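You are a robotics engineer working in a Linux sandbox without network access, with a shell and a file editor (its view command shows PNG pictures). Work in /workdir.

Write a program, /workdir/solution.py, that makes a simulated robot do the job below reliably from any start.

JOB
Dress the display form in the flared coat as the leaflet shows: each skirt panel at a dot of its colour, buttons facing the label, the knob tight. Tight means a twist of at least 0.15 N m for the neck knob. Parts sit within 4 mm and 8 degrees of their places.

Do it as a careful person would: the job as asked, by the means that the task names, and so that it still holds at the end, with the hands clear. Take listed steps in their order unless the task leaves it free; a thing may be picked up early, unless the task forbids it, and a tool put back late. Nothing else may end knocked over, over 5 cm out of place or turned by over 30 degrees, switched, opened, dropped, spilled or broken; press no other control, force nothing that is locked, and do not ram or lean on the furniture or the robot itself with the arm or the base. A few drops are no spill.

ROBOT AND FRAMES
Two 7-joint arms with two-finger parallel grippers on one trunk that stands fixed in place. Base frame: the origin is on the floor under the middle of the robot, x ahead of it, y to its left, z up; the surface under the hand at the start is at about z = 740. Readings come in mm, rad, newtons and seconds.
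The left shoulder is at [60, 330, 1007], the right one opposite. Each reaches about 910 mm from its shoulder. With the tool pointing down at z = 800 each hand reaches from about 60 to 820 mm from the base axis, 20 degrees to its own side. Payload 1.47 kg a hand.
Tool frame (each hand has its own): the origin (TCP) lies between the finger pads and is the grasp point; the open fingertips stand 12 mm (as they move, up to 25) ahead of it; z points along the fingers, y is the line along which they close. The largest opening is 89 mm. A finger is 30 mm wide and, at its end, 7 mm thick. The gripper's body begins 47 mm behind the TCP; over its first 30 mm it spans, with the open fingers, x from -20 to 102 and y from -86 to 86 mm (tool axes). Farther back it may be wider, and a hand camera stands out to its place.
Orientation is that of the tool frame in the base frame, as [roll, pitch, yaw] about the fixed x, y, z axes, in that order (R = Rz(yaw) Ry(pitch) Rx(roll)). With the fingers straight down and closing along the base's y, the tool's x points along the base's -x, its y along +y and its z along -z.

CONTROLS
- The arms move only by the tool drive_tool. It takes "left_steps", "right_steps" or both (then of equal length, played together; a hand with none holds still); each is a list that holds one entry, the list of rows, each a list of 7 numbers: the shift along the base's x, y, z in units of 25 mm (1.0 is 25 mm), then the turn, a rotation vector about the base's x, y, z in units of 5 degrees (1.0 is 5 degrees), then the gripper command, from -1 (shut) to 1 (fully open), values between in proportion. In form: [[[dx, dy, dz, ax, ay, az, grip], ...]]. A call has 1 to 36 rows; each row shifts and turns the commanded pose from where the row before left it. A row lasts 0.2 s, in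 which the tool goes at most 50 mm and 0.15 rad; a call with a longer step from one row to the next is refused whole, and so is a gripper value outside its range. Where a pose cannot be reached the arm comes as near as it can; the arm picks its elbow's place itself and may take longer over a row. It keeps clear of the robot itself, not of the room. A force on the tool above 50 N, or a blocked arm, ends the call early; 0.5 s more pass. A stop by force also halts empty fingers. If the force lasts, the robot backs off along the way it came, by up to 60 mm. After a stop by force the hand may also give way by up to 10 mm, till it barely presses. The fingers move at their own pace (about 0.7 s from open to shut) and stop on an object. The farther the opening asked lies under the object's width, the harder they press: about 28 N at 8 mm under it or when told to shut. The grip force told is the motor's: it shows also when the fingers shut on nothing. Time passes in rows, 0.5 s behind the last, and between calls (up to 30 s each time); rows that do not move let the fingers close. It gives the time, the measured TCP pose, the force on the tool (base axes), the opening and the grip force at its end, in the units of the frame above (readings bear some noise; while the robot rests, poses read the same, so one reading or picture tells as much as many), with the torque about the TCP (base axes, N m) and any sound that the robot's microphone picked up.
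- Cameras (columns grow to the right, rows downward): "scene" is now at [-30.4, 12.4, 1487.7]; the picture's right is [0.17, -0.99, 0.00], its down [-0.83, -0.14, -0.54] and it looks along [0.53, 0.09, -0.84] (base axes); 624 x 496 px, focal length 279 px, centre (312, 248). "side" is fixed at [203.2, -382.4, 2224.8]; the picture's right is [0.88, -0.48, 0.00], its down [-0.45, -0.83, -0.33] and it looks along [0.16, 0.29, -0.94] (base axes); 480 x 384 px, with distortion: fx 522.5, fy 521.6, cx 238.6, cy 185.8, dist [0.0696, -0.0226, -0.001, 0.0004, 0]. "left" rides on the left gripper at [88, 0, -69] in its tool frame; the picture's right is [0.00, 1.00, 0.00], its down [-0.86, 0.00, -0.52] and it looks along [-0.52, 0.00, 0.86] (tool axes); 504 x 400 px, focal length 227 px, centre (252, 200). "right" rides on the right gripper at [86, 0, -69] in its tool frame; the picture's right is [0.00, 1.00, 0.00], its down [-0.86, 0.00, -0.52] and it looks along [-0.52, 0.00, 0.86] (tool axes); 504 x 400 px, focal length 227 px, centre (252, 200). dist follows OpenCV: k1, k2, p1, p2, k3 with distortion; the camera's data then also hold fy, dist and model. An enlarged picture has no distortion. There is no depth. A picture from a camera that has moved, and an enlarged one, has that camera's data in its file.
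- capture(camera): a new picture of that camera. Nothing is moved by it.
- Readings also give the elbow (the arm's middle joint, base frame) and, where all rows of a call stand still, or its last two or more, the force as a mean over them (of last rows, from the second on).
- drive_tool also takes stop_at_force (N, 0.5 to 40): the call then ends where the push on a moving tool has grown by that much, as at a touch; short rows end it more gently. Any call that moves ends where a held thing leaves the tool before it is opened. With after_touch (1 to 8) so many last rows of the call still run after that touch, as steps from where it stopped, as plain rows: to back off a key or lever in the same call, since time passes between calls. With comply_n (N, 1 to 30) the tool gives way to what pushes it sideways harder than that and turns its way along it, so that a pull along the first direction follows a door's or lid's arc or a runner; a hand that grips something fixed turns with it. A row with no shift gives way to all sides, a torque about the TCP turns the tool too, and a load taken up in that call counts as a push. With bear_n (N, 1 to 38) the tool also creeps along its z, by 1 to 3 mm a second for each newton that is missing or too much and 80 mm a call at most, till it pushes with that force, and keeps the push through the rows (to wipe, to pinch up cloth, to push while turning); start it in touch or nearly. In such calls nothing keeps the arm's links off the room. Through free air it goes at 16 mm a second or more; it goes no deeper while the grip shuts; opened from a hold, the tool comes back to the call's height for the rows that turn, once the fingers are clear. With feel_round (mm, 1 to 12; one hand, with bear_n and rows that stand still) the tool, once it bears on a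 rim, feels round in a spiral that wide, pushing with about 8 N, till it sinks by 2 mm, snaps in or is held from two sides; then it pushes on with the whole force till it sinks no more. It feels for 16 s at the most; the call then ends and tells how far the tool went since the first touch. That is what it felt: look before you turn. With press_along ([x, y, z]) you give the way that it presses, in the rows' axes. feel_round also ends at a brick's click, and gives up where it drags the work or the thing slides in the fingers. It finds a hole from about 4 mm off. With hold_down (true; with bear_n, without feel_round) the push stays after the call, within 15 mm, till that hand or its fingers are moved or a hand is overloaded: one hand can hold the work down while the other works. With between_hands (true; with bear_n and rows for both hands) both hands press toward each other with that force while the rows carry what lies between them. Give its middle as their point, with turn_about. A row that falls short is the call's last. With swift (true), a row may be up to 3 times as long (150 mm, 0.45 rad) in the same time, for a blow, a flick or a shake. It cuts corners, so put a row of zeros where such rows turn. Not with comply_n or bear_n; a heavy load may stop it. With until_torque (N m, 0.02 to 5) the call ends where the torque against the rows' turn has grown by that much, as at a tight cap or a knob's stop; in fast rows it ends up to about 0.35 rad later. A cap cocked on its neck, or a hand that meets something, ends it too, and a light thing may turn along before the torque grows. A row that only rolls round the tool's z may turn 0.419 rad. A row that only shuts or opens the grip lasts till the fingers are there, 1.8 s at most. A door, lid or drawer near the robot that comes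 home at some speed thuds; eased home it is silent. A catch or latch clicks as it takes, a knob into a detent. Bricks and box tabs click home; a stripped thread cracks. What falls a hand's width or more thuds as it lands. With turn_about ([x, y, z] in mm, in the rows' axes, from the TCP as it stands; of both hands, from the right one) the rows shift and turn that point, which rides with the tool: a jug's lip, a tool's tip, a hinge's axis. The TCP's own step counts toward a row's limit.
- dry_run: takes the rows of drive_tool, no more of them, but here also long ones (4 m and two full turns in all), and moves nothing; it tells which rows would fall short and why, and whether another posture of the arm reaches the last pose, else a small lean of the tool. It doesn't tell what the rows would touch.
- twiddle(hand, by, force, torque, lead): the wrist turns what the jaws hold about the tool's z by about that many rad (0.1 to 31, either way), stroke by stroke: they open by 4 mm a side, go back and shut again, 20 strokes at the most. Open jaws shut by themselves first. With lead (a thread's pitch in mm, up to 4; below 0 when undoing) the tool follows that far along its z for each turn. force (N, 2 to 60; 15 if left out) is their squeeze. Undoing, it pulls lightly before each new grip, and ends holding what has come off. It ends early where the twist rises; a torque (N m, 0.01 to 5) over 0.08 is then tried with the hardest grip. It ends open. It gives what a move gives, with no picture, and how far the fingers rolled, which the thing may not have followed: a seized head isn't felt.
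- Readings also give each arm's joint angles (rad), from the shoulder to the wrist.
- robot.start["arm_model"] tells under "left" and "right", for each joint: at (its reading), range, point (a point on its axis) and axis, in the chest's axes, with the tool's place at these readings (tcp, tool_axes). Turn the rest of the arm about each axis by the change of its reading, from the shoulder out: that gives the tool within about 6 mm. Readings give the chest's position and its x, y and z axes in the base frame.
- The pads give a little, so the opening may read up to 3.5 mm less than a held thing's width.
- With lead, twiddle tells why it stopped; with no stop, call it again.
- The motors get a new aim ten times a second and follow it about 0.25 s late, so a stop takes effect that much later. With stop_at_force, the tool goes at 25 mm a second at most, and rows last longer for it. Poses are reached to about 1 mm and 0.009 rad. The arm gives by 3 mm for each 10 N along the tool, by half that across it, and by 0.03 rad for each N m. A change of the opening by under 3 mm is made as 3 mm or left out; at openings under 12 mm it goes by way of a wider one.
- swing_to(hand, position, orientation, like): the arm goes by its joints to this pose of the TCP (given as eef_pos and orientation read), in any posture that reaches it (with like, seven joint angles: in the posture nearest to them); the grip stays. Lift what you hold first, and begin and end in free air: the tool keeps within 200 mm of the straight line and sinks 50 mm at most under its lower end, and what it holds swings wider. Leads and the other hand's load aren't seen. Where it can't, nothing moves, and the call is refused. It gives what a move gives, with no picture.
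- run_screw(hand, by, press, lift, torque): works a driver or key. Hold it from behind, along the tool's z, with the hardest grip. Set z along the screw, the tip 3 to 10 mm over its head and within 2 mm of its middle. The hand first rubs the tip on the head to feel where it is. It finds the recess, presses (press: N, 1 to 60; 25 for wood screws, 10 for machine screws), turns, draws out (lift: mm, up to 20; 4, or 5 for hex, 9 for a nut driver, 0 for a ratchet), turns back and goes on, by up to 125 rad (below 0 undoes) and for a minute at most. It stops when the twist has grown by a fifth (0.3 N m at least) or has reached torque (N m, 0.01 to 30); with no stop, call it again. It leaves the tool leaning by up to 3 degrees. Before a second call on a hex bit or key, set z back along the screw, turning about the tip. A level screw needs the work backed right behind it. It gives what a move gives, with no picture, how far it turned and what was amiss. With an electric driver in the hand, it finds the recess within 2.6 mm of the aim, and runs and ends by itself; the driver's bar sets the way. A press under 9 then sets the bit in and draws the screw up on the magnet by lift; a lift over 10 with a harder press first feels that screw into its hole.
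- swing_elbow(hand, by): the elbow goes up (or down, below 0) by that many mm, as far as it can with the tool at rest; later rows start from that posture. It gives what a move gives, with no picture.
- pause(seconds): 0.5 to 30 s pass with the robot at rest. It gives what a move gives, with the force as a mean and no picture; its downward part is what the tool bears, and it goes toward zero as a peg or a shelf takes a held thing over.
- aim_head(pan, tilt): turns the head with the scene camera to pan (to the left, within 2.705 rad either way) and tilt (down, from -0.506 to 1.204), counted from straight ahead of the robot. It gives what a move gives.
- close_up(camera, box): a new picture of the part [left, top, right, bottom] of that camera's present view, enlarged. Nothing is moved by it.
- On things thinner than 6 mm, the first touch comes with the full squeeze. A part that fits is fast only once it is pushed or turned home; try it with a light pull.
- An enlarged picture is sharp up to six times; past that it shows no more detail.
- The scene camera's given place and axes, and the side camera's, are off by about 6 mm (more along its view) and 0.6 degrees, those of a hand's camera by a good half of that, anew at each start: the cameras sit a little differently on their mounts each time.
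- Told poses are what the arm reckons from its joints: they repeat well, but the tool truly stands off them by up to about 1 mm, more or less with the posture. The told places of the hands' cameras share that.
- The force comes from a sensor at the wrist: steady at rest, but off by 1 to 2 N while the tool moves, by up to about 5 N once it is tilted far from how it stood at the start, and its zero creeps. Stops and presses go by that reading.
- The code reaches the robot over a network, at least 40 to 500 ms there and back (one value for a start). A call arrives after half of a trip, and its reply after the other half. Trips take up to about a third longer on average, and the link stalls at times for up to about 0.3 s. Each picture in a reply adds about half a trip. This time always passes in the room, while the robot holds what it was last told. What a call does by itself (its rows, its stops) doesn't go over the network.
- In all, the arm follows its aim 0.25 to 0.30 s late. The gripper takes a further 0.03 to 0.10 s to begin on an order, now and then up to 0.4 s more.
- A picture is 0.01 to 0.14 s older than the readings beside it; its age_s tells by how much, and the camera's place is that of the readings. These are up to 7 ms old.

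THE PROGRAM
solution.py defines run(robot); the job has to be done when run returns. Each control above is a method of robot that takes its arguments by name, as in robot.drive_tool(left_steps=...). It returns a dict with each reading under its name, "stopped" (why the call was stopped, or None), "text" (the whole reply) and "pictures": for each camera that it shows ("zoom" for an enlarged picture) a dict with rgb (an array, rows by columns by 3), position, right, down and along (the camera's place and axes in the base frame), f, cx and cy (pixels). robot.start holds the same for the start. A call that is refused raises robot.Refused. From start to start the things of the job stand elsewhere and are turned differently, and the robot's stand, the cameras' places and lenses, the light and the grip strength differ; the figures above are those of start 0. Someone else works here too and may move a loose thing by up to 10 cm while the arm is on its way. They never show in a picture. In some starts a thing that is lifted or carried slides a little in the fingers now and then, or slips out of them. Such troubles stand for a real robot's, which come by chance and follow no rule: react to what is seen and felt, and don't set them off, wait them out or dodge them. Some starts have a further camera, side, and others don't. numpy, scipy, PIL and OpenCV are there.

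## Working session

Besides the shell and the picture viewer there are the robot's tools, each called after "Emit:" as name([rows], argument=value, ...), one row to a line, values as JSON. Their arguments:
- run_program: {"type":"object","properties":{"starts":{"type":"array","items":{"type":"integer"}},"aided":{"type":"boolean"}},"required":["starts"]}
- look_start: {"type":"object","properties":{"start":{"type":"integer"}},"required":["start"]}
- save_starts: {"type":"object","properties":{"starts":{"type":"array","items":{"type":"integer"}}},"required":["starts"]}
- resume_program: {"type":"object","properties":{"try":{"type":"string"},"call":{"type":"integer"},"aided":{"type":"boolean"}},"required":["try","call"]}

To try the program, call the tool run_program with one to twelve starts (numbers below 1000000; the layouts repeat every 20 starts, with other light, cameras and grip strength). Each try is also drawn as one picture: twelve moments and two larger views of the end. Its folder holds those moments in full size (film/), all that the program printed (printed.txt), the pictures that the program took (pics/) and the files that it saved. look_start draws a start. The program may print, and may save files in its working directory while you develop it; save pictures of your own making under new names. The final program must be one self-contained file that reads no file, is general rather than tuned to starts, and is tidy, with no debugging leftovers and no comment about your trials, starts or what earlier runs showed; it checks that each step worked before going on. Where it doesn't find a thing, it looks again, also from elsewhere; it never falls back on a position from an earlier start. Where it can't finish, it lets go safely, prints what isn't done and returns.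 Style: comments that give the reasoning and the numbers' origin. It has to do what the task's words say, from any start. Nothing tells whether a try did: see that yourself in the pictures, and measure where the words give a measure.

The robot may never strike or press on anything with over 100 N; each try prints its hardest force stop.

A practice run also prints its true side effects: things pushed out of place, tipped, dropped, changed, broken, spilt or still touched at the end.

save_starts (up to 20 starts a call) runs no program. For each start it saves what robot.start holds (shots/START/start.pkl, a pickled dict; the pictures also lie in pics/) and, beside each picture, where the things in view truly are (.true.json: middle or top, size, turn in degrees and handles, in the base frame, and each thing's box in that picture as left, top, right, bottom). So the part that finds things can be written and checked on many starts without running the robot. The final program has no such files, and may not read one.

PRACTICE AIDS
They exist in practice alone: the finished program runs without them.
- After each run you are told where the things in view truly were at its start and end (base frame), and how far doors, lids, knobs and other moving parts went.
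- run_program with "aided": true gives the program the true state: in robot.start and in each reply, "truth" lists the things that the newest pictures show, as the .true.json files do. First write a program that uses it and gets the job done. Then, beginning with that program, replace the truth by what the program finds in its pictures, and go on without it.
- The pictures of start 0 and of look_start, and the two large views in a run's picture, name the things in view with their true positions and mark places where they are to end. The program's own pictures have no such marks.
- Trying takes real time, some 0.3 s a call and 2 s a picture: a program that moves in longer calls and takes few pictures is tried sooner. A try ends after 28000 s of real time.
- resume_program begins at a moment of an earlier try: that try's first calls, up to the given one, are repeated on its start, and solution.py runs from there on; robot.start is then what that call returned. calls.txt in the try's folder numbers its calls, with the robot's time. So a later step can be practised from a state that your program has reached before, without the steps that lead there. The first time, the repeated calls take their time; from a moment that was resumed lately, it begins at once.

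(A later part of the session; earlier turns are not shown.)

```bash
cd /workdir && cat src/d_*
```

```text
# ---------------------------------------------------------------------------------------------
# The arms: kinematics, clearance and motion
# ---------------------------------------------------------------------------------------------

def block(T, half):
    """An obstacle, given as its distance from points: a box about the pose T."""
    back = inv(T)

    def distance(points):
        out = np.abs(apply(back, points)) - half
        return np.linalg.norm(np.maximum(out, 0), axis=-1) + np.minimum(out.max(-1), 0)
    return distance


def column(T, r0, r1, height):
    """An obstacle: a cone or cylinder that stands on the pose T."""
    back, slope = inv(T), height / np.hypot(height, r0 - r1)

    def distance(points):
        p = apply(back, points)
        side = (np.hypot(p[..., 0], p[..., 1]) - np.interp(p[..., 2], (0, height), (r0, r1))) * slope
        end = np.maximum(-p[..., 2], p[..., 2] - height)
        return np.hypot(np.maximum(side, 0), np.maximum(end, 0)) + np.minimum(np.maximum(side, end), 0)
    return distance


def clearance(balls, obstacles):
    """The least gap between balls (..., n, 4: centre and radius) and the obstacles."""
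    least = np.full(balls.shape[:-2], 500.0)
    for distance in obstacles:
        least = np.minimum(least, (distance(balls[..., :3]) - balls[..., 3]).min(-1))
    return least


def ball_gap(a, b):
    d = np.linalg.norm(a[..., :, None, :3] - b[..., None, :, :3], axis=-1)
    return (d - a[..., :, None, 3] - b[..., None, :, 3]).min((-1, -2))


def carried(balls, R, p):
    centres = np.einsum("...ij,nj->...ni", R, balls[:, :3]) + p[..., None, :]
    return np.concatenate([centres, np.broadcast_to(balls[:, 3:], centres.shape[:-1] + (1,))], -1)


def placed(balls, T):
    return carried(balls, T[..., :3, :3], T[..., :3, 3])


def about(axis, angle):
    """Rotations about the y (1) or the z (2) axis for an array of angles."""
    i, j = (axis + 1) % 3, (axis + 2) % 3
    R = np.zeros(np.shape(angle) + (3, 3))
    R[..., axis, axis] = 1
    R[..., i, i] = R[..., j, j] = np.cos(angle)
    R[..., j, i], R[..., i, j] = np.sin(angle), -np.sin(angle)
    return R


OPEN = 89.0


def tip(width):
    """How far the fingertips stand ahead of the TCP. They ride on 55 mm cranks, which gives the
    12 mm (open) to 25 mm of the robot's description."""
    return np.sqrt(55.0 ** 2 - (width / 2 - 9.0) ** 2) - 30.0


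def hand_balls(width):
    """Balls that cover the gripper and its camera, in the tool's axes, drawn from pictures of it.
    Those at the fingers are small, since the fingers work close to things."""
    end = tip(width)
    out, back = (np.interp(width, (0, 45, OPEN), v) for v in ((42, 60, 76), (44, 51, 66)))     # the knuckles
    balls = [(0, 0, -140, 44), (93, 0, -82, 25), (70, 0, -96, 14), (50, 0, -110, 16), (24, 0, -60, 15), (45, 0, -68, 18)]
    for s in (-1, 1):
        y = s * width / 2
        balls += [(0, s * 18, -112, 39), (0, s * 26, -86, 30), (0, s * 10, -66, 23), (0, s * 31, -66, 23),
                  (-43, s * 8, -90, 20), (-43, s * 8, -110, 20), (0, s * out, -back, 15),
                  (0, s * (24 + out / 2), -back - 11, 14), (0, y + s * 27, end - 62, 15), (0, y + s * 11, end - 49, 15)]
        balls += [(x, y + s * 9, end - d, 6.5) for x in (-4, 4) for d in (14, 24, 34)]
        balls += [(x, y + s * 3.8, end - d, 3.9) for x in (-11.8, -6, 0, 6, 11.8) for d in (3.8, 10, 18, 27, 37)]
    return np.array(balls, float)


class Arm:
    # The links at zero joint angles, as the arm model in robot.start gives them: shoulder to elbow,
    # elbow to wrist, wrist to TCP. The odd joints turn about z, the even ones about y.
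    UPPER, FORE, HAND = np.array([[52.5, 0, 293], [-77.5, 0, 342.5], [-76, 0, 247]])
    FLIP = np.diag([-1.0, -1, 1])
    # Either arm waits out to its side, pointing down, clear of the other's work and of the head's sight.
    REST = np.array([-1.25, -0.2, 0, 1.75, 0, 1.6, 0])
    # Balls that cover the right arm's links, drawn from pictures; the left arm is its mirror image.
    BALLS = [np.array(b, float) for b in (
        [(0, -30, 100, 80), (0, 0, 170, 62), (25, 0, 235, 60), (52, 0, 293, 62)],
        [(0, -75, 0, 58), (-45, -60, 50, 60), (-77, -20, 110, 58), (-77, 0, 170, 52)],
        [(0, -5, -140, 50), (0, -42, -100, 42), (0, -70, -50, 38), (0, -60, 0, 46)],
        [(0, -5, 0, 48), (0, 18, 0, 44), (-40, 0, 5, 46), (-76, 0, 0, 46), (-76, 0, 35, 46), (-76, 0, 70, 43)])]

    def __init__(self, rig, name):
        self.rig, self.name = rig, name
        model = rig.now["arm_model"][name]
        self.side = 1 if name == "left" else -1
        self.shoulder = np.add(rig.now["chest position"], model["point"][0])
        self.limits = np.array(model["range"]).T
        self.limits[1, 3] = 2.9         # folded farther, the forearm comes too near the arm's own base
        self.signs = np.where(np.arange(7) % 2, 1.0, np.sign(model["axis"][0][2]))
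        self.order = OPEN               # the opening last asked for
        self.load = np.zeros((0, 4))    # balls round what the hand holds, in the tool's axes
        self.aim = self.tool            # the pose last asked for
        self.barred = []                # postures that it has failed to reach
        self._links = [Link(np.eye(4))]
        self.told_mount = inv(self.tool) @ camera_pose(rig.now["pictures"][name])
        self.mount = Link(self.told_mount)      # where its camera sits on the tool

    def reading(self, what):
        return np.array(self.rig.now[f"{self.name}_{what}"], float)

    @property
    def tool(self):
        return pose(self.reading("eef_pos"), Rotation.from_euler("xyz", self.reading("orientation")).as_matrix())

    @property
    def links(self):
        """The tool's pose for fits: it truly stands off the told one by about 0.5 mm and 0.1 degree."""
        if max(gap(self._links[0].prior, self.tool) * np.array([1, 200])) > 0.15:
            self._links = [Link(self.tool, (0.5, 0.0015))]
        return self._links

    @property
    def q(self):
        return self.reading("joint angles")

    @property
    def width(self):
        return float(self.reading("width"))

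    @property
    def holds(self):
        return self.width >= self.order + 3

    @property
    def other(self):
        return self.rig.arms["right" if self.name == "left" else "left"]

    # --- kinematics

    def frames(self, q):
        """For postures (..., 7): the axes after each joint, and elbow, wrist, TCP and tool axes."""
        q, R = np.asarray(q) * self.signs, [np.eye(3)]
        for j in range(7):
            R.append(R[-1] @ about(1 if j % 2 else 2, q[..., j]))
        elbow = self.shoulder + R[3] @ self.UPPER
        wrist = elbow + R[4] @ self.FORE
        return R, elbow, wrist, wrist + R[6] @ self.HAND, R[7] @ self.FLIP

    def tool_at(self, q):
        return pose(*self.frames(q)[3:])

    def postures(self, T, step=0.025):
        """All postures that reach T. The last joint is stepped through its range. That fixes the
        wrist, its distance gives the elbow's angle, and the forearm has to be square to joint 6."""
        q7 = np.arange(*self.limits[:, 6], step)
        R6 = T[:3, :3] @ self.FLIP @ about(2, -q7)
        wrist = T[:3, 3] - R6 @ self.HAND - self.shoulder
        a, b, d = np.linalg.norm(self.UPPER), np.linalg.norm(self.FORE), np.linalg.norm(wrist, axis=1)
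        bend = (d * d - a * a - b * b) / (2 * a * b)
        q7, R6, wrist, d, bend = (v[np.abs(bend) < 1] for v in (q7, R6, wrist, d, bend))
        q4 = np.arccos(bend) + np.arctan2(*self.UPPER[::2]) - np.arctan2(*self.FORE[::2])
        line = (about(1, -q4) @ self.UPPER + self.FORE) / d[:, None]
        u, axis6 = unit(wrist), R6[:, :, 1]
        part = np.sum(u * axis6, 1)
        across = unit(axis6 - part[:, None] * u)
        cos = -line[:, 2] * part / (line[:, 0] * np.sqrt(1.000001 - part ** 2))
        found = []
        for way in (1, -1):
            m = cos[:, None] * across + way * np.sqrt(np.clip(1 - cos * cos, 0, 1))[:, None] * np.cross(u, across)
            z4, x4 = line[:, 2:] * u + line[:, :1] * m, line[:, :1] * u - line[:, 2:] * m
            R4 = np.stack([x4, np.cross(z4, x4), z4], -1)
            R3, M = R4 @ about(1, -q4), np.swapaxes(R4, 1, 2) @ R6
            for s in (1, -1):
                q = self.signs * np.column_stack([
                    np.arctan2(s * R3[:, 1, 2], s * R3[:, 0, 2]), s * np.arccos(np.clip(R3[:, 2, 2], -1, 1)),
                    np.arctan2(s * R3[:, 2, 1], -s * R3[:, 2, 0]), q4, np.arctan2(-M[:, 0, 1], M[:, 1, 1]),
                    np.arctan2(-M[:, 2, 0], M[:, 2, 2]), q7])
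                found.append(q[(np.abs(cos) <= 1) & (self.slack(q) > 0.06)])
        return np.concatenate(found)

    def may_reach(self, T):
        """A quick first test: the wrist lies on a circle round the tool's axis, the arm spans 649 mm."""
        p = apply(inv(T), self.shoulder)
        return np.hypot(np.hypot(p[0], p[1]) + self.HAND[0], p[2] + self.HAND[2]) < 649

    def slack(self, q):
        return np.minimum(q - self.limits[0], self.limits[1] - q).min(-1)

    def link_balls(self, q):
        R, elbow, wrist, _, _ = self.frames(q)
        bases = (np.broadcast_to(self.shoulder, elbow.shape), elbow, wrist, wrist)
        return np.concatenate([carried(b * [1, -self.side, 1, 1], R[3 + i], bases[i])
                               for i, b in enumerate(self.BALLS)], -2)

    def balls(self):
        """The whole arm as it stands, drawn large enough to fill the gaps between the links' balls."""
        shoulder = [(*(self.shoulder + z * Z), 95) for z in (-150, -75, 0, 50)]
        return np.vstack([shoulder, self.link_balls(self.q) + (0, 0, 0, 14), placed(hand_balls(self.width), self.tool)])

    def rough_balls(self, q):
        """The links and four balls for the hand: enough to keep the robot clear of itself."""
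        hand = np.array([(0, 0, -110, 58), (88, 0, -69, 24), (0, 48, -35, 52), (0, -48, -35, 52)], float)
        _, _, _, p, R = self.frames(q)
        return np.concatenate([self.link_balls(q), carried(hand, R, p)], -2)

    def room_for_links(self, q, obstacles, other):
        """The least gap between the links and the room, or within the robot, for postures (n, 7), with the
        other arm in the posture other. The robot's own guard keeps the two arms' balls 85 mm apart."""
        balls = self.rough_balls(q)
        trunk = [column(pose(self.shoulder - 300 * Z), 75, 90, 370)]
        mast = [column(shift(-45, 0, 700), 55, 55, 900), column(shift(-30, 0, 1400), 130, 130, 250)]
        return np.min([clearance(balls[:, :-4], obstacles), clearance(balls, mast), clearance(balls[:, 8:], trunk) - 25,
                       ball_gap(balls[:, -4:], balls[:, :11]), ball_gap(balls[:, 12:], balls[:, :3]),
                       ball_gap(balls, self.other.rough_balls(other)) - 85], 0)

    def best_postures(self, T, obstacles, near=None, other=None, count=1):
        """The most comfortable clear postures at T with their costs: far from the joints' limits and
        from singular postures, the elbow up, and not far from the posture near."""
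        q = self.postures(T)
        for barred in self.barred:
            q = q[np.abs(q - barred).max(1) > 0.5]
        if not len(q):
            return []
        R, elbow, wrist, p, _ = self.frames(q)
        cost = (12 * np.clip(0.35 - self.slack(q), 0, 1) + 5 * np.clip(0.85 - q[:, 3], 0, 1)
                + np.clip(1150 - elbow[:, 2], 0, 500) / 120 + np.clip(200 - self.side * elbow[:, 1], 0, 500) / 100)
        if near is not None:
            cost += 0.25 * np.abs(q - near).sum(1)
        order = np.argsort(cost)
        order = np.r_[order[:24:2], order[24::max(1, len(q) // 30)]]
        q, cost = q[order], cost[order]
        joints = np.stack([R[j + 1][order][:, :, 1 if j % 2 else 2] for j in range(7)], 1)
        pivots = np.stack([np.broadcast_to(self.shoulder, (len(q), 3))] * 3
                          + [elbow[order], wrist[order], wrist[order], p[order]], 1)
        jacobian = np.concatenate([np.cross(joints, T[:3, 3] - pivots) / 300, joints], -1)
        room = self.room_for_links(q, obstacles, self.other.q if other is None else other)
        cost += 25 * np.clip(0.15 - np.linalg.svd(jacobian, compute_uv=False)[:, -1], 0, 1)
        cost += np.clip(45 - room, 0, 45) / 15
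        chosen = []
        for i in np.argsort(cost):
            if room[i] > 10 and all(np.abs(q[i] - c).max() > 0.7 for c, _ in chosen) and len(chosen) < count:
                chosen.append((q[i], cost[i]))
        return chosen

    def follow(self, q, path, obstacles, other):
        """The posture in which straight moves from q through these poses end, or None if they can't."""
        for T in path:
            start = self.tool_at(q)
            distance, angle = gap(start, T)
            n = int(max(distance / 50, angle / 0.3)) + 1
            for i in range(1, n + 1):
                options = self.postures(between(start, T, i / n), 0.015)
                if not len(options):
                    return None
                moved = np.linalg.norm(options - q, axis=1)
                q = options[moved.argmin()]
                if moved.min() > 0.75 or self.room_for_links(q[None], obstacles, other)[0] < 6:
                    return None
        return q

    # --- motion

    def room(self, q, obstacles):
        """The least gap for the whole arm and its load. The robot guards against itself as well, so
        less room is asked for there."""
        _, _, _, p, R = self.frames(q)
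        hand = carried(np.vstack([hand_balls(self.width), self.load]), R, p)
        return np.min([clearance(hand, obstacles), clearance(self.link_balls(q), obstacles),
                       self.room_for_links(q, [], self.other.q) + 15], 0)

    def strays(self, *route):
        """How far the TCP leaves the box between the ends of a route of postures. What slips out of the
        hand should fall a short way, and onto the table, so this is kept small."""
        p = self.frames(np.vstack([np.linspace(a, b, 12) for a, b in zip(route, route[1:])]))[3]
        return np.linalg.norm(p - np.clip(p, np.minimum(p[0], p[-1]), np.maximum(p[0], p[-1])), axis=1).max()

    def route(self, goal, obstacles, seed=0):
        """Postures that lead from here to the goal with 25 mm to spare (14 if need be), except near the
        ends, or None. Postures above the ends, and then some picked at random between them, are joined
        to those that can be reached from either end."""
        ends, rng = np.array([self.q, goal]), np.random.default_rng(seed)
        margins, spare = self.room(ends, obstacles) - 3, 25

        def clear(a, b):
            q = np.linspace(a, b, int(np.abs(b - a) @ [700, 700, 500, 550, 300, 320, 110] / 22) + 3)
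            needed = np.minimum((margins + 20 * np.abs(q[:, None] - ends).sum(2)).min(1), spare)
            return all(np.all(self.room(q[k::3], obstacles) >= needed[k::3]) for k in (1, 0, 2))

        trees, best, least = [[[end]] for end in ends], None, np.inf
        if clear(*ends):
            best, least = list(ends), self.strays(*ends)
        above = [self.follow(end, [shift(z=rise) @ self.tool_at(end)], [], self.other.q) for rise in (60, 130, 220) for end in ends]
        anchors = [q for q in above if q is not None] + list(ends)
        for i in range(1000):
            if best and (not len(self.load) or least < 40 + i / 3):
                break
            spare = 25 if i < 200 else 14
            a, b = rng.choice(anchors, 2)
            via = a + rng.uniform(-0.1, 1.1) * (b - a) + rng.normal(size=7) * min(0.1 + i / 600, 1.0)
            if i % 200 < len(anchors) - 2:
                via = anchors[i % 200]
            elif i % 3 == 2:
                via = trees[i % 2][rng.integers(len(trees[i % 2]))][-1] + 0.3 * rng.normal(size=7)
            if self.slack(via) < 0.06 or via[3] < 0.6 or self.strays(ends[0], via, goal) > least or self.room(via[None], obstacles) < spare:
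                continue
            halves = []
            for tree in trees:
                nearest = min(tree, key=lambda way: np.abs(way[-1] - via).sum())
                for way in tree[:1] + [nearest] * (nearest is not tree[0]):
                    if clear(way[-1], via):
                        halves.append(way)
                        tree.append(way + [via])
                        break
            if len(halves) == 2 and self.strays(*(route := halves[0] + [via] + halves[1][::-1])) < least:
                best, least = route, self.strays(*route)
        return best and best[1:]

    def swing(self, goal, obstacles):
        """Goes to a posture along a clear route. Where a leg on the way is refused or ends in another
        posture, a new route is planned from there."""
        for seed in range(3):
            if np.abs(goal - self.q).max() < 0.01:
                return
            route = self.route(goal, obstacles, seed)
            if route is None:
                break
            if all(self._leg(q) for q in route[:-1]):
                if self._leg(goal):
                    return
                break
        self.barred.append(goal)
        raise Failed(f"there is no clear way for the {self.name} arm")

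    def _leg(self, q, halvings=5):
        """swing_to chooses its own way once the joints' straight way strays or sinks too far, so a leg
        is halved till it stays well inside those bounds, and also where swing_to refuses it."""
        start, T = self.q, self.tool_at(q)
        p = self.frames(np.linspace(start, q, 15))[3]
        strays = np.linalg.norm(p - np.linspace(p[0], p[-1], 15), axis=1).max()
        if strays < 110 and p[:, 2].min() > min(p[0, 2], p[-1, 2]) - 25:
            try:
                reply = self.rig.call("swing_to", hand=self.name, position=T[:3, 3].tolist(), like=q.tolist(),
                                      orientation=Rotation.from_matrix(T[:3, :3]).as_euler("xyz").tolist())
                self.aim = self.tool if reply["stopped"] else T
                if reply["stopped"]:
                    raise Failed(f"the {self.name} arm's swing ended early: {reply['stopped']}")
                return np.abs(self.q - q).max() < 0.7
            except self.rig.robot.Refused:
                if np.abs(q - start).max() < 0.3 or not halvings:       # so short a leg is as good as straight
                    return self.move(T) and gap(self.tool, T)[0] < 6
        return halvings > 0 and self._leg((start + q) / 2, halvings - 1) and self._leg(q, halvings - 1)

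    def drive(self, steps, **options):
        """Plays steps (shift in mm, rotation vector in rad) at the opening last asked for. Tells
        whether they ran to their end."""
        rows = [[*(s[:3] / 25), *(s[3:] / (5 * DEG)), 2 * self.order / OPEN - 1] for s in steps]
        for i in range(0, len(rows), 36):
            if self.rig.call("drive_tool", **{f"{self.name}_steps": [np.array(rows[i:i + 36]).tolist()]}, **options)["stopped"]:
                self.aim = self.tool
                return False
        return True

    def move(self, *path, speed=100.0, trim=False, **options):
        """Straight moves through these poses at about so many mm a second. The robot adds each row to
        its last aim, not to where the tool is; trim makes up for what the tool has lagged behind."""
        here, steps = self.aim, []
        if trim or max(gap(here, self.tool) * np.array([1, 100])) > 2.5:
            here = self.tool
        for T in path:
            step = np.r_[T[:3, 3] - here[:3, 3], rotvec(T[:3, :3] @ here[:3, :3].T)]
            n = int(max(np.linalg.norm(step[:3]), 200 * np.linalg.norm(step[3:])) / (0.2 * speed)) + 1
            steps += [step / n] * n
            self.aim = pose(self.aim[:3, 3] + step[:3], spin(step[3:]) @ self.aim[:3, :3])
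            here = T
        if max(gap(self.aim, here) * np.array([1, 100])) > 2.5:
            self.aim = here
        return self.drive(steps, **options)

    def grip(self, width):
        if width != self.order:
            self.order = float(np.clip(width, 0, OPEN))
            self.drive([np.zeros(6)])
        return self.width


def camera_pose(picture):
    return pose(picture["position"], axes(picture["along"], picture["right"]))


class Rig:
    """The robot with its newest readings."""

    def __init__(self, robot):
        self.robot, self.now = robot, dict(robot.start)
        self.arms = {name: Arm(self, name) for name in HANDS}

    def call(self, control, **arguments):
        reply = getattr(self.robot, control)(**arguments)
        self.now.update(reply)
        return reply
```

```bash
cd /workdir && sed -n 1,300p src/e_*
```

```text
# ---------------------------------------------------------------------------------------------
# The table and what is on it
# ---------------------------------------------------------------------------------------------

# How unsure a pose is before a fit: mm along x, y, z, then rad about them.
RESTING = (5, 5, 1.5, 0.02, 0.02, 0.15)
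TIPPED = (5, 5, 4, 0.15, 0.15, 0.15)
SETTLED = (0.3, 0.006)
ASKEW = (10, 0.3)
MAT_THICKNESS = 9.0

# What a picture seems to show at one spot: the ways that a thing may lie there, the likeliest first.
Sighting = namedtuple("Sighting", "merit things view")


class Thing(Body):
    """A thing of the job. It lies by itself, or it rides on a carrier: an arm or another thing."""

    def __init__(self, kind, T):
        self.kind, self.shape = kind, kind.shape
        self.carrier, self.own = None, [Link(T)]
        self.rested = T                         # where it was before it was taken up
        self.seat, self.sits = None, False      # the seat that it was left in, and whether it sits well
        self.strayed = False                    # whether it has come to lie here by chance

    @property
    def links(self):
        return (self.carrier.links if self.carrier else []) + self.own

    @property
    def middle(self):
        return apply(self.T, self.kind.middle)

    @property
    def corners(self):
        return apply(self.T, self.kind.skin[::len(self.kind.skin) // 150])

    def rides(self, other):
        """Whether it moves with the other, an arm or a thing."""
        return other is self or (self.carrier is not None and (
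            self.carrier is other or (isinstance(self.carrier, Thing) and self.carrier.rides(other))))

    def put(self, T, carrier=None):
        self.carrier = carrier
        self.own = [Link(inv(chained(carrier.links)) @ T if carrier else T)]

    def loosen(self, sigma, frame=None):
        """Lets fits move it by about sigma in a frame's axes; by default, level ones at its middle."""
        frame = pose(self.middle) if frame is None else frame
        base = chained(self.carrier.links) if self.carrier else np.eye(4)
        self.own = [Link(inv(base) @ frame, sigma), Link(inv(frame) @ self.T)]
        return self

    def distance(self, points):
        return self.kind.bulk.distance(apply(inv(self.T), points))


class World:
    def __init__(self, rig):
        self.rig, self.arms = rig, list(rig.arms.values())
        self.things, self.form = [], None
        self.table, self.mat, self.mat_half = 740.0, None, None
        # The cameras' told places are off by about this much (mm, rad), says the robot's description.
        self.scene_camera = Link(camera_pose(rig.now["pictures"]["scene"]), (7.0, 0.011))
        for arm in self.arms:
            arm.mount = Link(arm.told_mount, (4.0, 0.007))
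        self.casts = {}         # each camera's colour cast
        self.upset = False      # whether things may lie any way up
        # Till it has been seen, everything as high as the form may stand anywhere on the table.
        self.clutter = [Shape().box(320, 1300, -900, 900, 440, 1040)]

    def obstacles(self, but=None):
        """All that stands still, without one thing and what rides on it."""
        ground = [lambda points: points[..., 2] - self.table]
        if self.mat is not None:
            ground.append(block(self.mat @ shift(z=-20), np.r_[self.mat_half + 1.5, 20]))
        standing = [t for t in self.things if not any(map(t.rides, (but, *self.arms)))]
        return ground + [t.distance for t in self.clutter + standing]

    def beyond_mat(self, points):
        """How far points lie outside the mat's outline; below zero inside it."""
        return (np.abs(apply(inv(self.mat), points)[..., :2]) - self.mat_half).max(-1)

    def over_table(self, point):
        """The table's front edge is near the mat's; to the sides and behind it reaches farther."""
        return self.beyond_mat(point) < 200 and apply(inv(self.mat), point)[0] > -self.mat_half[0] - 40

    def sunk(self, kind, T, doubt=0.0):
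        """How far a thing at T would reach into the mat or the table, with the mat's edge in doubt by so much."""
        skin = apply(T, kind.skin)
        return np.max(self.table + MAT_THICKNESS * (self.beyond_mat(skin) < -doubt) - skin[:, 2])

    @staticmethod
    def raised(kind, T, rise, eye):
        """T, moved along the line of sight till it lies so much higher."""
        ray = apply(T, kind.middle) - eye
        return pose(rise * ray / ray[2]) @ T

    # --- pictures

    def blockers(self):
        return self.things + [Body(Balls(np.vstack([arm.balls() for arm in self.arms])))]

    def photo(self, arm, points=None, margin=10.0):
        """A picture from an arm's camera, or without an arm from the head's, enlarged to show the
        points with a margin (mm) round them."""
        name = arm.name if arm else "scene"
        # Calibrated on the form alone, the head's camera stays some mm off elsewhere, picture by picture.
        head = Link(self.scene_camera.T, (1.5, 0.002)) if self.scene_camera.sigma is None else self.scene_camera
        links = arm.links + [arm.mount] if arm else [head]
        whole = self.rig.robot.start["pictures"][name]
        size = np.array(whole["rgb"].shape[1::-1])
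        c = apply(inv(chained(links)), np.zeros((0, 3)) if points is None else points)
        c = c[c[:, 2] > 30]
        share = 1.0
        if len(c):
            pixels = np.clip(whole["f"] * c[:, :2] / c[:, 2:] + [whole["cx"], whole["cy"]], 0, size)
            extent = np.ptp(pixels, axis=0) + 2 * margin * whole["f"] / np.median(c[:, 2])
            share = max(1 / 6, *(extent / size))     # it is sharp up to six times
        if share > 0.9:
            picture = self.rig.call("capture", camera=name)["pictures"][name]
        else:
            corner = np.clip((pixels.min(0) + pixels.max(0) - share * size) / 2, 0, (1 - share) * size)
            box = [int(v) for v in (*corner, *(corner + share * size))]
            picture = self.rig.call("close_up", camera=name, box=box)["pictures"]["zoom"]
        if name not in self.casts:
            # Each camera's first picture shows the mat, the greenest thing by far.
            tint = tints(cv2.blur(picture["rgb"], (5, 5))[::2, ::2]).reshape(-1, 3)
            tint = tint[tint[:, 2] > 3.6]
            self.casts[name] = np.median(tint[tint[:, 0] < np.percentile(tint[:, 0], 1.5) + 0.06], 0) - MAT_TINT
        return View(picture, links, self.blockers(), self.casts[name])

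    def park(self, arm):
        if np.abs(arm.q - Arm.REST).max() > 0.5 or gap(arm.tool, arm.tool_at(Arm.REST))[0] > 40:
            arm.swing(Arm.REST, self.obstacles())

    def vantage(self, arm, centre, distance, directions, sights=None, rolls=range(0, 360, 40)):
        """Brings an arm's camera to look at centre from the best of these directions that it can
        reach, and tells whether it has. Of the points in sights, most must then be in view."""
        obstacles, options = self.obstacles(), []
        held = [t.distance for t in self.things if t.carrier is arm.other]
        blockers = [b for b in self.things if b.carrier is not arm] + [Body(Balls(arm.other.balls()))]
        for rank, direction in enumerate(directions):
            eye = centre + distance * direction
            if sights is not None:
                hidden = [b.shape.hides(apply(inv(b.T), sights), apply(inv(b.T), eye)) for b in blockers]
                if np.any(hidden, 0).mean() > 0.3:
                    continue
            for roll in rolls:
                # The fingers fill the picture's lower part, so centre is put a little above its middle.
                C = pose(eye, axes(-direction, np.cross(Z + 1e-3 * X, direction))) @ turn(Z, roll * DEG) @ turn(X, -0.15)
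                T = C @ inv(arm.mount.T)
                hand = placed(np.vstack([hand_balls(arm.width), arm.load]), T)
                if clearance(hand, obstacles + held) > 20:
                    options += [(cost + 0.4 * rank, q) for q, cost in arm.best_postures(T, obstacles + held, arm.q)]
            if options and min(o[0] for o in options) < 2.5 + 0.4 * rank:
                break
        for _, q in sorted(options, key=lambda o: o[0])[:3]:
            with suppress(Failed):
                arm.swing(q, obstacles + held)
                return True
        return False

    def overlook(self, centre, distance, elevations, avoid=None):
        """Has the nearer hand that can look at a spot, from the side of its shoulder if possible, and
        from well off the direction avoid. Gives the arm, or None."""
        for arm in sorted(self.arms, key=lambda a: np.linalg.norm(a.shoulder - centre)):
            if len(arm.load):
                continue
            home = np.arctan2(*(arm.shoulder - centre)[1::-1])
            directions = [heading(home + a * DEG, e * DEG) for e in elevations for a in (0, 45, -45, 90, -90)]
            directions = [d for d in directions if avoid is None or d @ avoid < np.cos(35 * DEG)]
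            self.park(arm.other)
            if self.vantage(arm, centre, distance, directions, centre + ring(15, 12, n=6)):
                return arm
        return None

    # --- finding things

    def ways_to_lie(self, kind, T, eye):
        """A pose found at the mat's level may truly be on the mat, beside it, or tipped over its edge."""
        middle = apply(T, kind.middle)
        beyond = self.beyond_mat(middle)
        outward = unit([self.beyond_mat(middle + d) - beyond for d in np.eye(3)])
        tipped = -8 < beyond < kind.radius and kind not in (FORM, RACK)
        ways = []
        for angle in (0, 12, 22, 32) if tipped else (0,):
            U = pose(middle) @ turn(np.cross(Z, outward), angle * DEG) @ pose(-middle) @ T
            ways.append((self.raised(kind, U, self.sunk(kind, U), eye), TIPPED if tipped or T[2, 2] < 0.3 else RESTING))
        return ways

    @staticmethod
    def colour_share(thing, view):
        """The share of a thing's visible surface that has the right colour; small marks count for more."""
        skin, colours = (a[::len(a) // 800] for a in (thing.kind.skin, thing.kind.colours))
        likeness, seen = view.colours(apply(thing.T, skin), thing)
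        seen &= ~thing.shape.hides(skin, apply(inv(thing.T), view.T[:3, 3])) & (colours != ANY)
        # Points that crowd together in the picture, as on a surface seen edge-on, count as one.
        cells = np.round(view.project(apply(thing.T, skin)) / (4 * view.scale(thing.middle))) @ [1, 1e4]
        _, cell = np.unique(cells, return_inverse=True)
        weight = seen / np.maximum(np.bincount(cell, seen), 1)[cell]
        weight /= np.sqrt(np.bincount(colours, weight, 6) + 1)[colours]
        return weight @ likeness[np.arange(len(skin)), colours] / (weight.sum() + 1e-9)

    def merit(self, thing, views, doubt, free=None):
        """Fits a thing, with what rides on it, to pictures. Gives the share of the edges that were found,
        less where the colours are wrong. A true fit has about 0.9, a false one under 0.6."""
        riders = [t for t in self.things if t.rides(thing) and t is not thing]
        pairs = [(view, t) for t in [thing] + riders for view in views]
        shares, counts = np.array(fit(pairs, doubt, 5, free)).T
        # Seen from above, the sheen on the disc's polished top takes up to half of its colour.
        enough = 0.4 if thing.kind is DISC and thing in self.things else 0.7
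        shares *= [min(1.0, self.colour_share(t, view) / enough) for view, t in pairs]
        return shares @ counts / max(counts.sum(), 25)

    @staticmethod
    def evidence(merit, thing, views):
        """The plain back of a panel fits the outline of its front as well, so of two fits the better is
        the one that explains more edges. The way that a thing lies in the kit is a little likelier."""
        count = sum(len(view.outline(thing)[0]) for view in views)
        return (merit - 0.3) * count ** 0.4 * (1.1 if thing.kind.lying(thing.T) is thing.kind.rests[0] else 1)

    def taken(self, kind, T):
        """Whether a thing that is known already fills that place."""
        return any(np.mean(t.distance(apply(T, kind.skin[::20])) < 0) > 0.3
                   or (t.kind is kind and max(gap(t.T, T) / np.array([6, 8 * DEG])) < 1) for t in self.things)

    def guesses(self, kind, view, centres, half):
        """Poses that the colours round these spots suggest, the best first. At first, things are taken to
        lie as in the kit, except the bodice, which easily falls over."""
        rests = kind.rests if self.upset or kind is BODICE else kind.rests[:1]
        found = [g for c in centres for g in colour_search(view, kind, rests, np.r_[c[:2], self.mat[2, 3]], half)]
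        return [T for _, T in sorted(found, key=lambda g: -g[0])]

    def sighting(self, kind, view, spot):
        """Fits a kind of thing to the picture at one spot, in each way that it can lie."""
        tried, fits = [], []
        for T in self.guesses(kind, view, [spot], 25):
            alike = [U for U in tried if kind.lying(U) is kind.lying(T)]
            if len(alike) < 3 and all(max(gap(T, U) * np.array([1, kind.radius])) > 15 for U in alike):
                tried.append(T)
                for U, sigma in self.ways_to_lie(kind, T, view.T[:3, 3]):
                    thing = Thing(kind, U).loosen(sigma)
                    slide(view, thing, thing.own[0], 5)
                    fits.append((self.merit(thing, [view], 4), thing))
        fits.sort(key=lambda f: -self.evidence(*f, [view]))
        return Sighting(fits[0][0] if fits else 0, [thing for _, thing in fits[:5]], view)

    def sightings(self, kind, view, centres, half, count=1):
        """Looks for so many things of a kind in a picture, round these spots. Gives all that may be one."""
        tried, found = [], []
        for T in self.guesses(kind, view, centres, half):
            spot = apply(T, kind.middle)
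            if all(np.linalg.norm(spot - s) > 30 for s in tried) and self.over_table(spot) and not self.taken(kind, T):
                tried.append(spot)
                found.append(self.sighting(kind, view, spot))
                if len(found) >= count + 6 or sum(s.merit > 0.86 for s in found) >= count:
                    break
        return [s for s in found if s.merit > 0.3]

    def second_look(self, sighting):
        """Looks at the spot from nearby and from another side. Two pictures also give the pose of a thing
        that leans on something: the best fit so far is jolted and fitted again. Gives the thing, or None."""
        kind, spot, views = sighting.things[0].kind, sighting.things[0].middle, [sighting.view]
        for distance in (230, 320, 410):
            if arm := self.overlook(spot, distance, (55, 70, 40), avoid=unit(views[0].T[:3, 3] - spot)):
                break
        else:
            return None
        views.append(self.photo(arm, spot + ring(kind.radius, 0, n=8), 35))
        guesses = [thing.T for thing in sighting.things + self.sighting(kind, views[1], spot).things]
        rng, best = np.random.default_rng(0), (-np.inf, 0, None)
        for i in range(len(guesses) + 50):
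            if i < len(guesses):
                thing = Thing(kind, guesses[i]).loosen(TIPPED)
            elif best[1] < 0.84:
                T = (best[2].T if i % 2 else guesses[rng.integers(len(guesses))]) @ pose(kind.middle)
                T = T @ pose(rng.normal(0, 6, 3), spin(rng.normal(0, 10 / kind.radius, 3))) @ pose(-kind.middle)
                thing = Thing(kind, T).loosen(ASKEW)
                slide(views[i // 2 % 2], thing, thing.own[0], 8)
            else:
                break
            merit = self.merit(thing, views, 6) - max(0.0, self.sunk(kind, thing.T, 6) - 4) / 20
            best = max(best, (self.evidence(merit, thing, views), merit, thing), key=lambda b: b[0])
        return Thing(kind, best[2].T) if best[1] > 0.68 and not self.taken(kind, best[2].T) else None

    def look_at(self, kind, poses):
        """Looks for a thing at about one of these poses, whatever holds it up there. Gives it, or None."""
        things, fits = [Thing(kind, T).loosen(TIPPED) for T in poses], []
        corners = np.vstack([thing.corners for thing in things])
        view = self.photo(self.overlook(corners.mean(0), 300, (55, 70, 40)), corners, 35)
        for thing in sorted(things, key=lambda t: -self.colour_share(t, view))[:12]:
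            slide(view, thing, thing.own[0], 8)
            merit = self.merit(thing, [view], 4)
            if merit > 0.35 and not self.taken(kind, thing.T):
                fits.append((merit, thing))
        fits.sort(key=lambda f: -self.evidence(*f, [view]))
        return self.second_look(Sighting(fits[0][0], [thing for _, thing in fits[:5]], view)) if fits else None

    def leaning(self, kind, near):
```

```bash
cd /workdir && sed -n 301,600p src/e_*
```

```text
        """The poses in which a long thing that has slid down one side of the form may stand against it, with
        its foot on the base or the mat. Each is tilted till its upper part touches."""
        coat = [t.distance for t in self.things if t.rides(self.form)]
        side = np.arctan2(*apply(inv(self.form.T), near)[1::-1])
        for stance in kind.stances:
            upper = np.array([(*p, 0) for p in kind.hull if apply(stance, p)[2] > 20])
            tilts = np.array([turn(Y, -a * DEG) @ stance for a in range(8, 70)])
            for a in range(-48, 49, 4):
                for radius, z in ((90, 0), (99, 0), (105, -BASE), (114, -BASE), (126, -BASE), (140, -BASE)):
                    poses = self.form.T @ turn(Z, side + a * DEG) @ shift(radius, 0, z) @ tilts
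                    yield poses[np.argmax(clearance(placed(upper, poses), coat) < 0.5)]

    def tiles(self, rows, columns):
        """Spots spread over the mat and the table beside and behind it."""
        x, y = self.mat_half
        return [apply(self.mat, (u, v, 0)) for u in np.linspace(-x - 30, x + 130, 2 * rows + 1)[1::2]
                for v in np.linspace(-y - 170, y + 170, 2 * columns + 1)[1::2]]

    def search(self, kinds, near=None):
        """Finds one thing for each entry of kinds and adds it to the things: first with the head's camera,
        then from above with a hand's, and then once more from a lower angle. Gives the kinds not found."""
        missing = list(kinds)

        def add(thing, views):
            if thing and not self.taken(thing.kind, thing.T):
                thing.put(thing.T)
                missing.remove(thing.kind)
                for things in (self.things, *(view.blockers for view in views)):
                    things.append(thing)

        def look(pictures, half):
            views, doubtful = [view for view, _ in pictures], []
            for kind in dict.fromkeys(missing):
                seen = [s for view, centres in pictures for s in self.sightings(kind, view, centres, half, missing.count(kind))]
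                for sighting in sorted(seen, key=lambda s: -s.merit):
                    # One picture will do for a thing that lies untouched, the way that the kit is laid out.
                    thing = sighting.things[0]
                    if near is None and sighting.merit > 0.74 and kind.lying(thing.T) is kind.rests[0] and kind in missing:
                        add(thing, views)
                    else:
                        doubtful.append(sighting)
            looks = len(missing) + 1
            for sighting in sorted(doubtful, key=lambda s: -s.merit):
                thing = sighting.things[0]
                if looks and thing.kind in missing and not self.taken(thing.kind, thing.T):
                    looks -= 1
                    add(self.second_look(sighting), views)

        tiles = np.array(self.tiles(2, 4))
        if near is None:
            for arm in self.arms:
                self.park(arm)
            look([(self.photo(None, centres, 170), centres) for centres in (tiles[[0, 1, 4, 5]], tiles[[2, 3, 6, 7]])], 160)
            spots = sorted(tiles, key=lambda c: (c[0] > self.mat[0, 3], -abs(c[1] - self.mat[1, 3])))
        else:
            spots = [np.r_[near[:2], self.mat[2, 3]]] + sorted(tiles, key=lambda c: np.linalg.norm(c - near))
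        self.upset = True
        for elevations in ((80, 60), (50, 35)):
            for centre in spots:
                if missing and (arm := self.overlook(centre, 380, elevations)):
                    look([(self.photo(arm, centre + ring(210, 0, n=8)), [centre])], 175)
        return missing

    # --- the first look round

    def find_mat(self, view):
        grid = survey_grid(np.array([600, 0, self.table + MAT_THICKNESS]), 340, 2.5)
        likeness, _ = view.colours(grid)
        green = np.uint8(view.inside(view.project(grid)) & (likeness[..., GREEN] > 0.5))
        _, labels, stats, _ = cv2.connectedComponentsWithStats(cv2.morphologyEx(green, cv2.MORPH_OPEN, np.ones((3, 3))))
        if len(stats) < 2 or stats[1:, 4].max() < 10000:
            raise Failed("the mat is not to be seen")
        (x, y), sides, angle = cv2.minAreaRect(np.float32(grid[labels == 1 + stats[1:, 4].argmax(), :2]))
        quarters = round(angle / 90)
        self.mat = shift(x, y, grid[0, 0, 2]) @ turn(Z, (angle - 90 * quarters) * DEG)
        self.mat_half = np.roll(sides, quarters) / 2 + 1

    def find_form(self):
        """Finds the form, and by seeing it from several sides, how the cameras really sit on their mounts."""
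        overview = self.photo(None, apply(self.mat, rectangle(-200, 200, -260, 260, 100)), 60)
        seen = self.sightings(FORM, overview, self.tiles(2, 4)[1:3] + self.tiles(2, 4)[5:7], 160)
        if not seen:
            raise Failed("the display form is not to be seen")
        form = max(seen, key=lambda s: s.merit).things[0]
        self.form, self.things = form, [form]
        # From here on the unseen things are taken to be as high as the sleeve stand, and the leaflet behind.
        self.clutter = [Shape().box(-600, 600, -900, 900, -125, 125, T=self.mat)
                        .box(self.mat_half[0], 600, -400, 400, 0, 250, T=self.mat)
                        .loft(ring(130, 0), ring(40, 290), T=form.T)]
        centre, views = apply(form.T, (0, 0, 100)), []
        for arm in self.arms:
            self.park(arm.other)
            home, rolls = np.arctan2(*(arm.shoulder - centre)[1::-1]), np.arange(0, 360, 30)
            for swing, elevation in ((-45, 35), (35, 40), (0, 70), (0, 45)):
                directions = [heading(home + (arm.side * -swing + a) * DEG, (elevation + e) * DEG)
                              for a, e in ((0, 0), (15, 8), (-15, 8), (0, 16))]
                # The last view is taken with the hand rolled a quarter turn from the one before.
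                if (swing, elevation) == (0, 45) and views:
                    level = axes(-directions[0], np.cross(Z, directions[0]))
                    roll = yaw_of(level.T @ views[-1].T[:3, :3]) / DEG
                    rolls = roll + np.array([70, 100, -70, -100])
                if self.vantage(arm, centre, 340, directions, rolls=rolls):
                    views.append(self.photo(arm, form.corners, 35))
            if sum(v.links[-1] is arm.mount for v in views) < 3:
                raise Failed(f"the {arm.name} hand cannot look at the form")
        tries, start = [], form.T
        for yaw in np.arange(0, FACE, 6 * DEG):
            form.put(start @ turn(Z, yaw))
            form.loosen((20, 20, 10, 0.005, 0.005, 0.1))
            tries.append((home_in(views[0], form, form.own[0], 30), form.T))
        form.put(upright(max(tries, key=lambda t: t[0])[1]))
        form.loosen((30, 30, 10, 0.001, 0.001, 0.1))
        pairs = [(view, form) for view in views + [overview]]
        for doubt in (22, 8):
            # Each view is first laid on the form by itself; the joint fit then shares out its error.
            for view, _ in pairs:
                link = view.links[0]
                firm, link.sigma = link.sigma, np.repeat((15, 0.012), 3)
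                home_in(view, form, link, doubt)
                link.sigma = firm
            fit(pairs, 1.5)
        self.read_marks(views)
        shares = [share for share, _ in fit(pairs, 1.0)]
        if np.median(shares) < 0.6:
            raise Failed("the form does not fit its pictures")
        for arm in self.arms:
            arm.mount = Link(arm.mount.T)
        self.scene_camera = Link(self.scene_camera.T)
        self.table = form.T[2, 3] - BASE - MAT_THICKNESS

    def find_form_again(self, doubt):
        """The form, with all that is on it, has been moved by up to doubt (mm) and may have turned."""
        for arm in self.arms:
            if not len(arm.load):
                self.park(arm)
        form = self.form
        view = self.photo(None, form.corners, 30 + doubt)

        def stand(T):
            form.put(pose((*T[:2, 3], self.table + MAT_THICKNESS + BASE)) @ turn(Z, yaw_of(T)))
            form.loosen((10, 10, 0.5, 0.002, 0.002, 0.1), form.T)

        def tried(T):
            stand(T)
            slide(view, form, form.own[0], 22)
            stand(form.T)
            return self.merit(form, [view], 4, form.own[:1]), form.T

        start, steps = form.T, survey_grid(np.zeros(3), int(doubt / 33), 36.0).reshape(-1, 3)
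        _, T = max((tried(pose(step) @ start) for step in steps), key=lambda t: t[0])
        # The coat can look alike from several faces; a larger turn is believed only if it fits clearly better.
        merit, T = max((tried(pose(T[:3, 3], start[:3, :3]) @ turn(Z, a * DEG)) for a in range(-176, 180, 8)),
                       key=lambda t: t[0] - 0.05 * (gap(start, t[1])[1] / FACE) ** 0.5)
        stand(T if merit > 0.55 else start)
        if merit <= 0.55:
            raise Failed("the form is not to be found again")

    def base_views(self):
        """Pictures of the form's base: one from the head, and as long as more are asked for, from all round."""
        rim = apply(self.form.T, ring(100, -8))
        for arm in self.arms:
            self.park(arm)
        yield self.photo(None, rim)
        for azimuth in (180, 120, 240, 60, 300, 0):
            arm = self.arms[azimuth >= 180]
            self.park(arm.other)
            directions = [heading((azimuth + a) * DEG, e * DEG) for e in (40, 55) for a in (0, 30, -30)]
            if self.vantage(arm, rim.mean(0) + 70 * heading(azimuth * DEG), 280, directions):
                yield self.photo(arm, rim)

    def read_marks(self, views):
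        """Turns the form's x axis to the gold label on its rim, and reads which faces have the red dots."""
        def shown(points, weights):
            """The mean of a mix of tints over the pictures that show these points."""
            values = np.concatenate([tint[seen] @ weights for tint, seen in (v.surface(self.form, points) for v in views)])
            return values.mean() if len(values) >= len(points) else np.nan

        # The label is yellower and lighter than the dark wood of the rim.
        rim = np.array([100.5 * heading(a * DEG) + z * Z for a in range(-13, 14, 2) for z in (-5, -8, -11)])
        for view in self.base_views():
            views = views + [view]
            gold = np.array([shown(apply(turn(Z, k * FACE), rim), (0, 1, 0.5)) for k in range(10)])
            if np.nanmax(gold) > np.nanmedian(gold) + 0.14:
                break
        else:
            raise Failed("the FRONT label is not to be seen")
        self.form.put(self.form.T @ turn(Z, np.nanargmax(gold) * FACE))
        self.form.loosen((30, 30, 10, 0.001, 0.001, 0.1))
        dots = np.array([dot(k) for k in range(10)])
        first = int(shown(dots[1::2], (1, 0, 0)) > shown(dots[0::2], (1, 0, 0)))
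        self.faces = {RED: range(first, 10, 2), PALE: range(1 - first, 10, 2)}

    def find_clutter(self):
        """What else stands on the table: a heap of red cloth, and behind the mat the printed leaflet."""
        for arm in self.arms:
            self.park(arm)
        view = self.photo(None, np.array(self.tiles(2, 4)[4:]), 200)
        self.clutter = []
        grid = survey_grid(self.mat[:3, 3], 200, 4.0)
        likeness, seen = view.colours(grid)
        red = cv2.morphologyEx(np.uint8(seen & (likeness[..., RED] > 0.5)), cv2.MORPH_OPEN, np.ones((5, 5)))
        _, labels, stats, _ = cv2.connectedComponentsWithStats(cv2.morphologyEx(red, cv2.MORPH_CLOSE, np.ones((5, 5))))
        for k in 1 + np.flatnonzero(stats[1:, 4] > 300):
            # The cloth is a dome about 70 mm high within its outline.
            outline = cv2.approxPolyDP(cv2.convexHull(np.float32(grid[labels == k, :2])), 3, True)[:, 0]
            foot = np.column_stack([outline, np.full(len(outline), self.table)])
            self.clutter.append(Shape().loft(foot, 0.75 * foot + 0.25 * foot.mean(0) + 75 * Z))
        tries, shape = [], leaflet_shape()
        for y in range(-240, 241, 80):
            for yaw in range(-24, 25, 8):
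                guess = self.mat @ shift(self.mat_half[0] + 80, y, -MAT_THICKNESS) @ turn(Z, yaw * DEG)
                card = Body(shape, Link(guess, (60, 60, 0.5, 0.002, 0.02, 0.1)))
                slide(view, card, card.links[0], 55)
                share, count = fit([(view, card)], 14, free=card.links)[0]
                tries.append(((share - 0.5) * count, share, card.T))
        _, share, T = max(tries, key=lambda t: t[0])
        # If it is not to be made out, all of the strip behind the mat is avoided.
        half, T = (214, T) if share > 0.6 else (400, self.mat @ shift(self.mat_half[0], 0, -MAT_THICKNESS))
        self.clutter.append(Shape().loft(rectangle(-8, 260, -half, half, 0), rectangle(150, 260, -half, half, 260), T=T))

    def survey(self):
        for arm in self.arms:
            arm.move(shift(z=max(0.0, 1130 - arm.tool[2, 3])) @ arm.tool)
        for arm in sorted(self.arms, key=lambda a: -a.side * a.tool[1, 3]):
            self.park(arm)
        self.find_mat(self.photo(None))
        self.find_form()
        for arm in self.arms:
            self.park(arm)
        self.find_mat(self.photo(None, apply(self.mat, rectangle(*np.outer(self.mat_half, (-1, 1)).ravel(), 0)), 40))
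        missing = self.search([RACK, *[PANELS[RED]] * 5, *[PANELS[PALE]] * 5, BELT, BODICE, COLLAR, DISC, KNOB])
        if missing:
            raise Failed("not to be found: " + ", ".join(kind.name for kind in missing))
        rack = self.of(RACK)[0]
        rack.shape = RACK.bulk
        self.things += [Thing(SLEEVE, rack.T @ hook) for hook in HOOKS]
        self.find_clutter()

    def of(self, kind):
        return [t for t in self.things if t.kind is kind]
```

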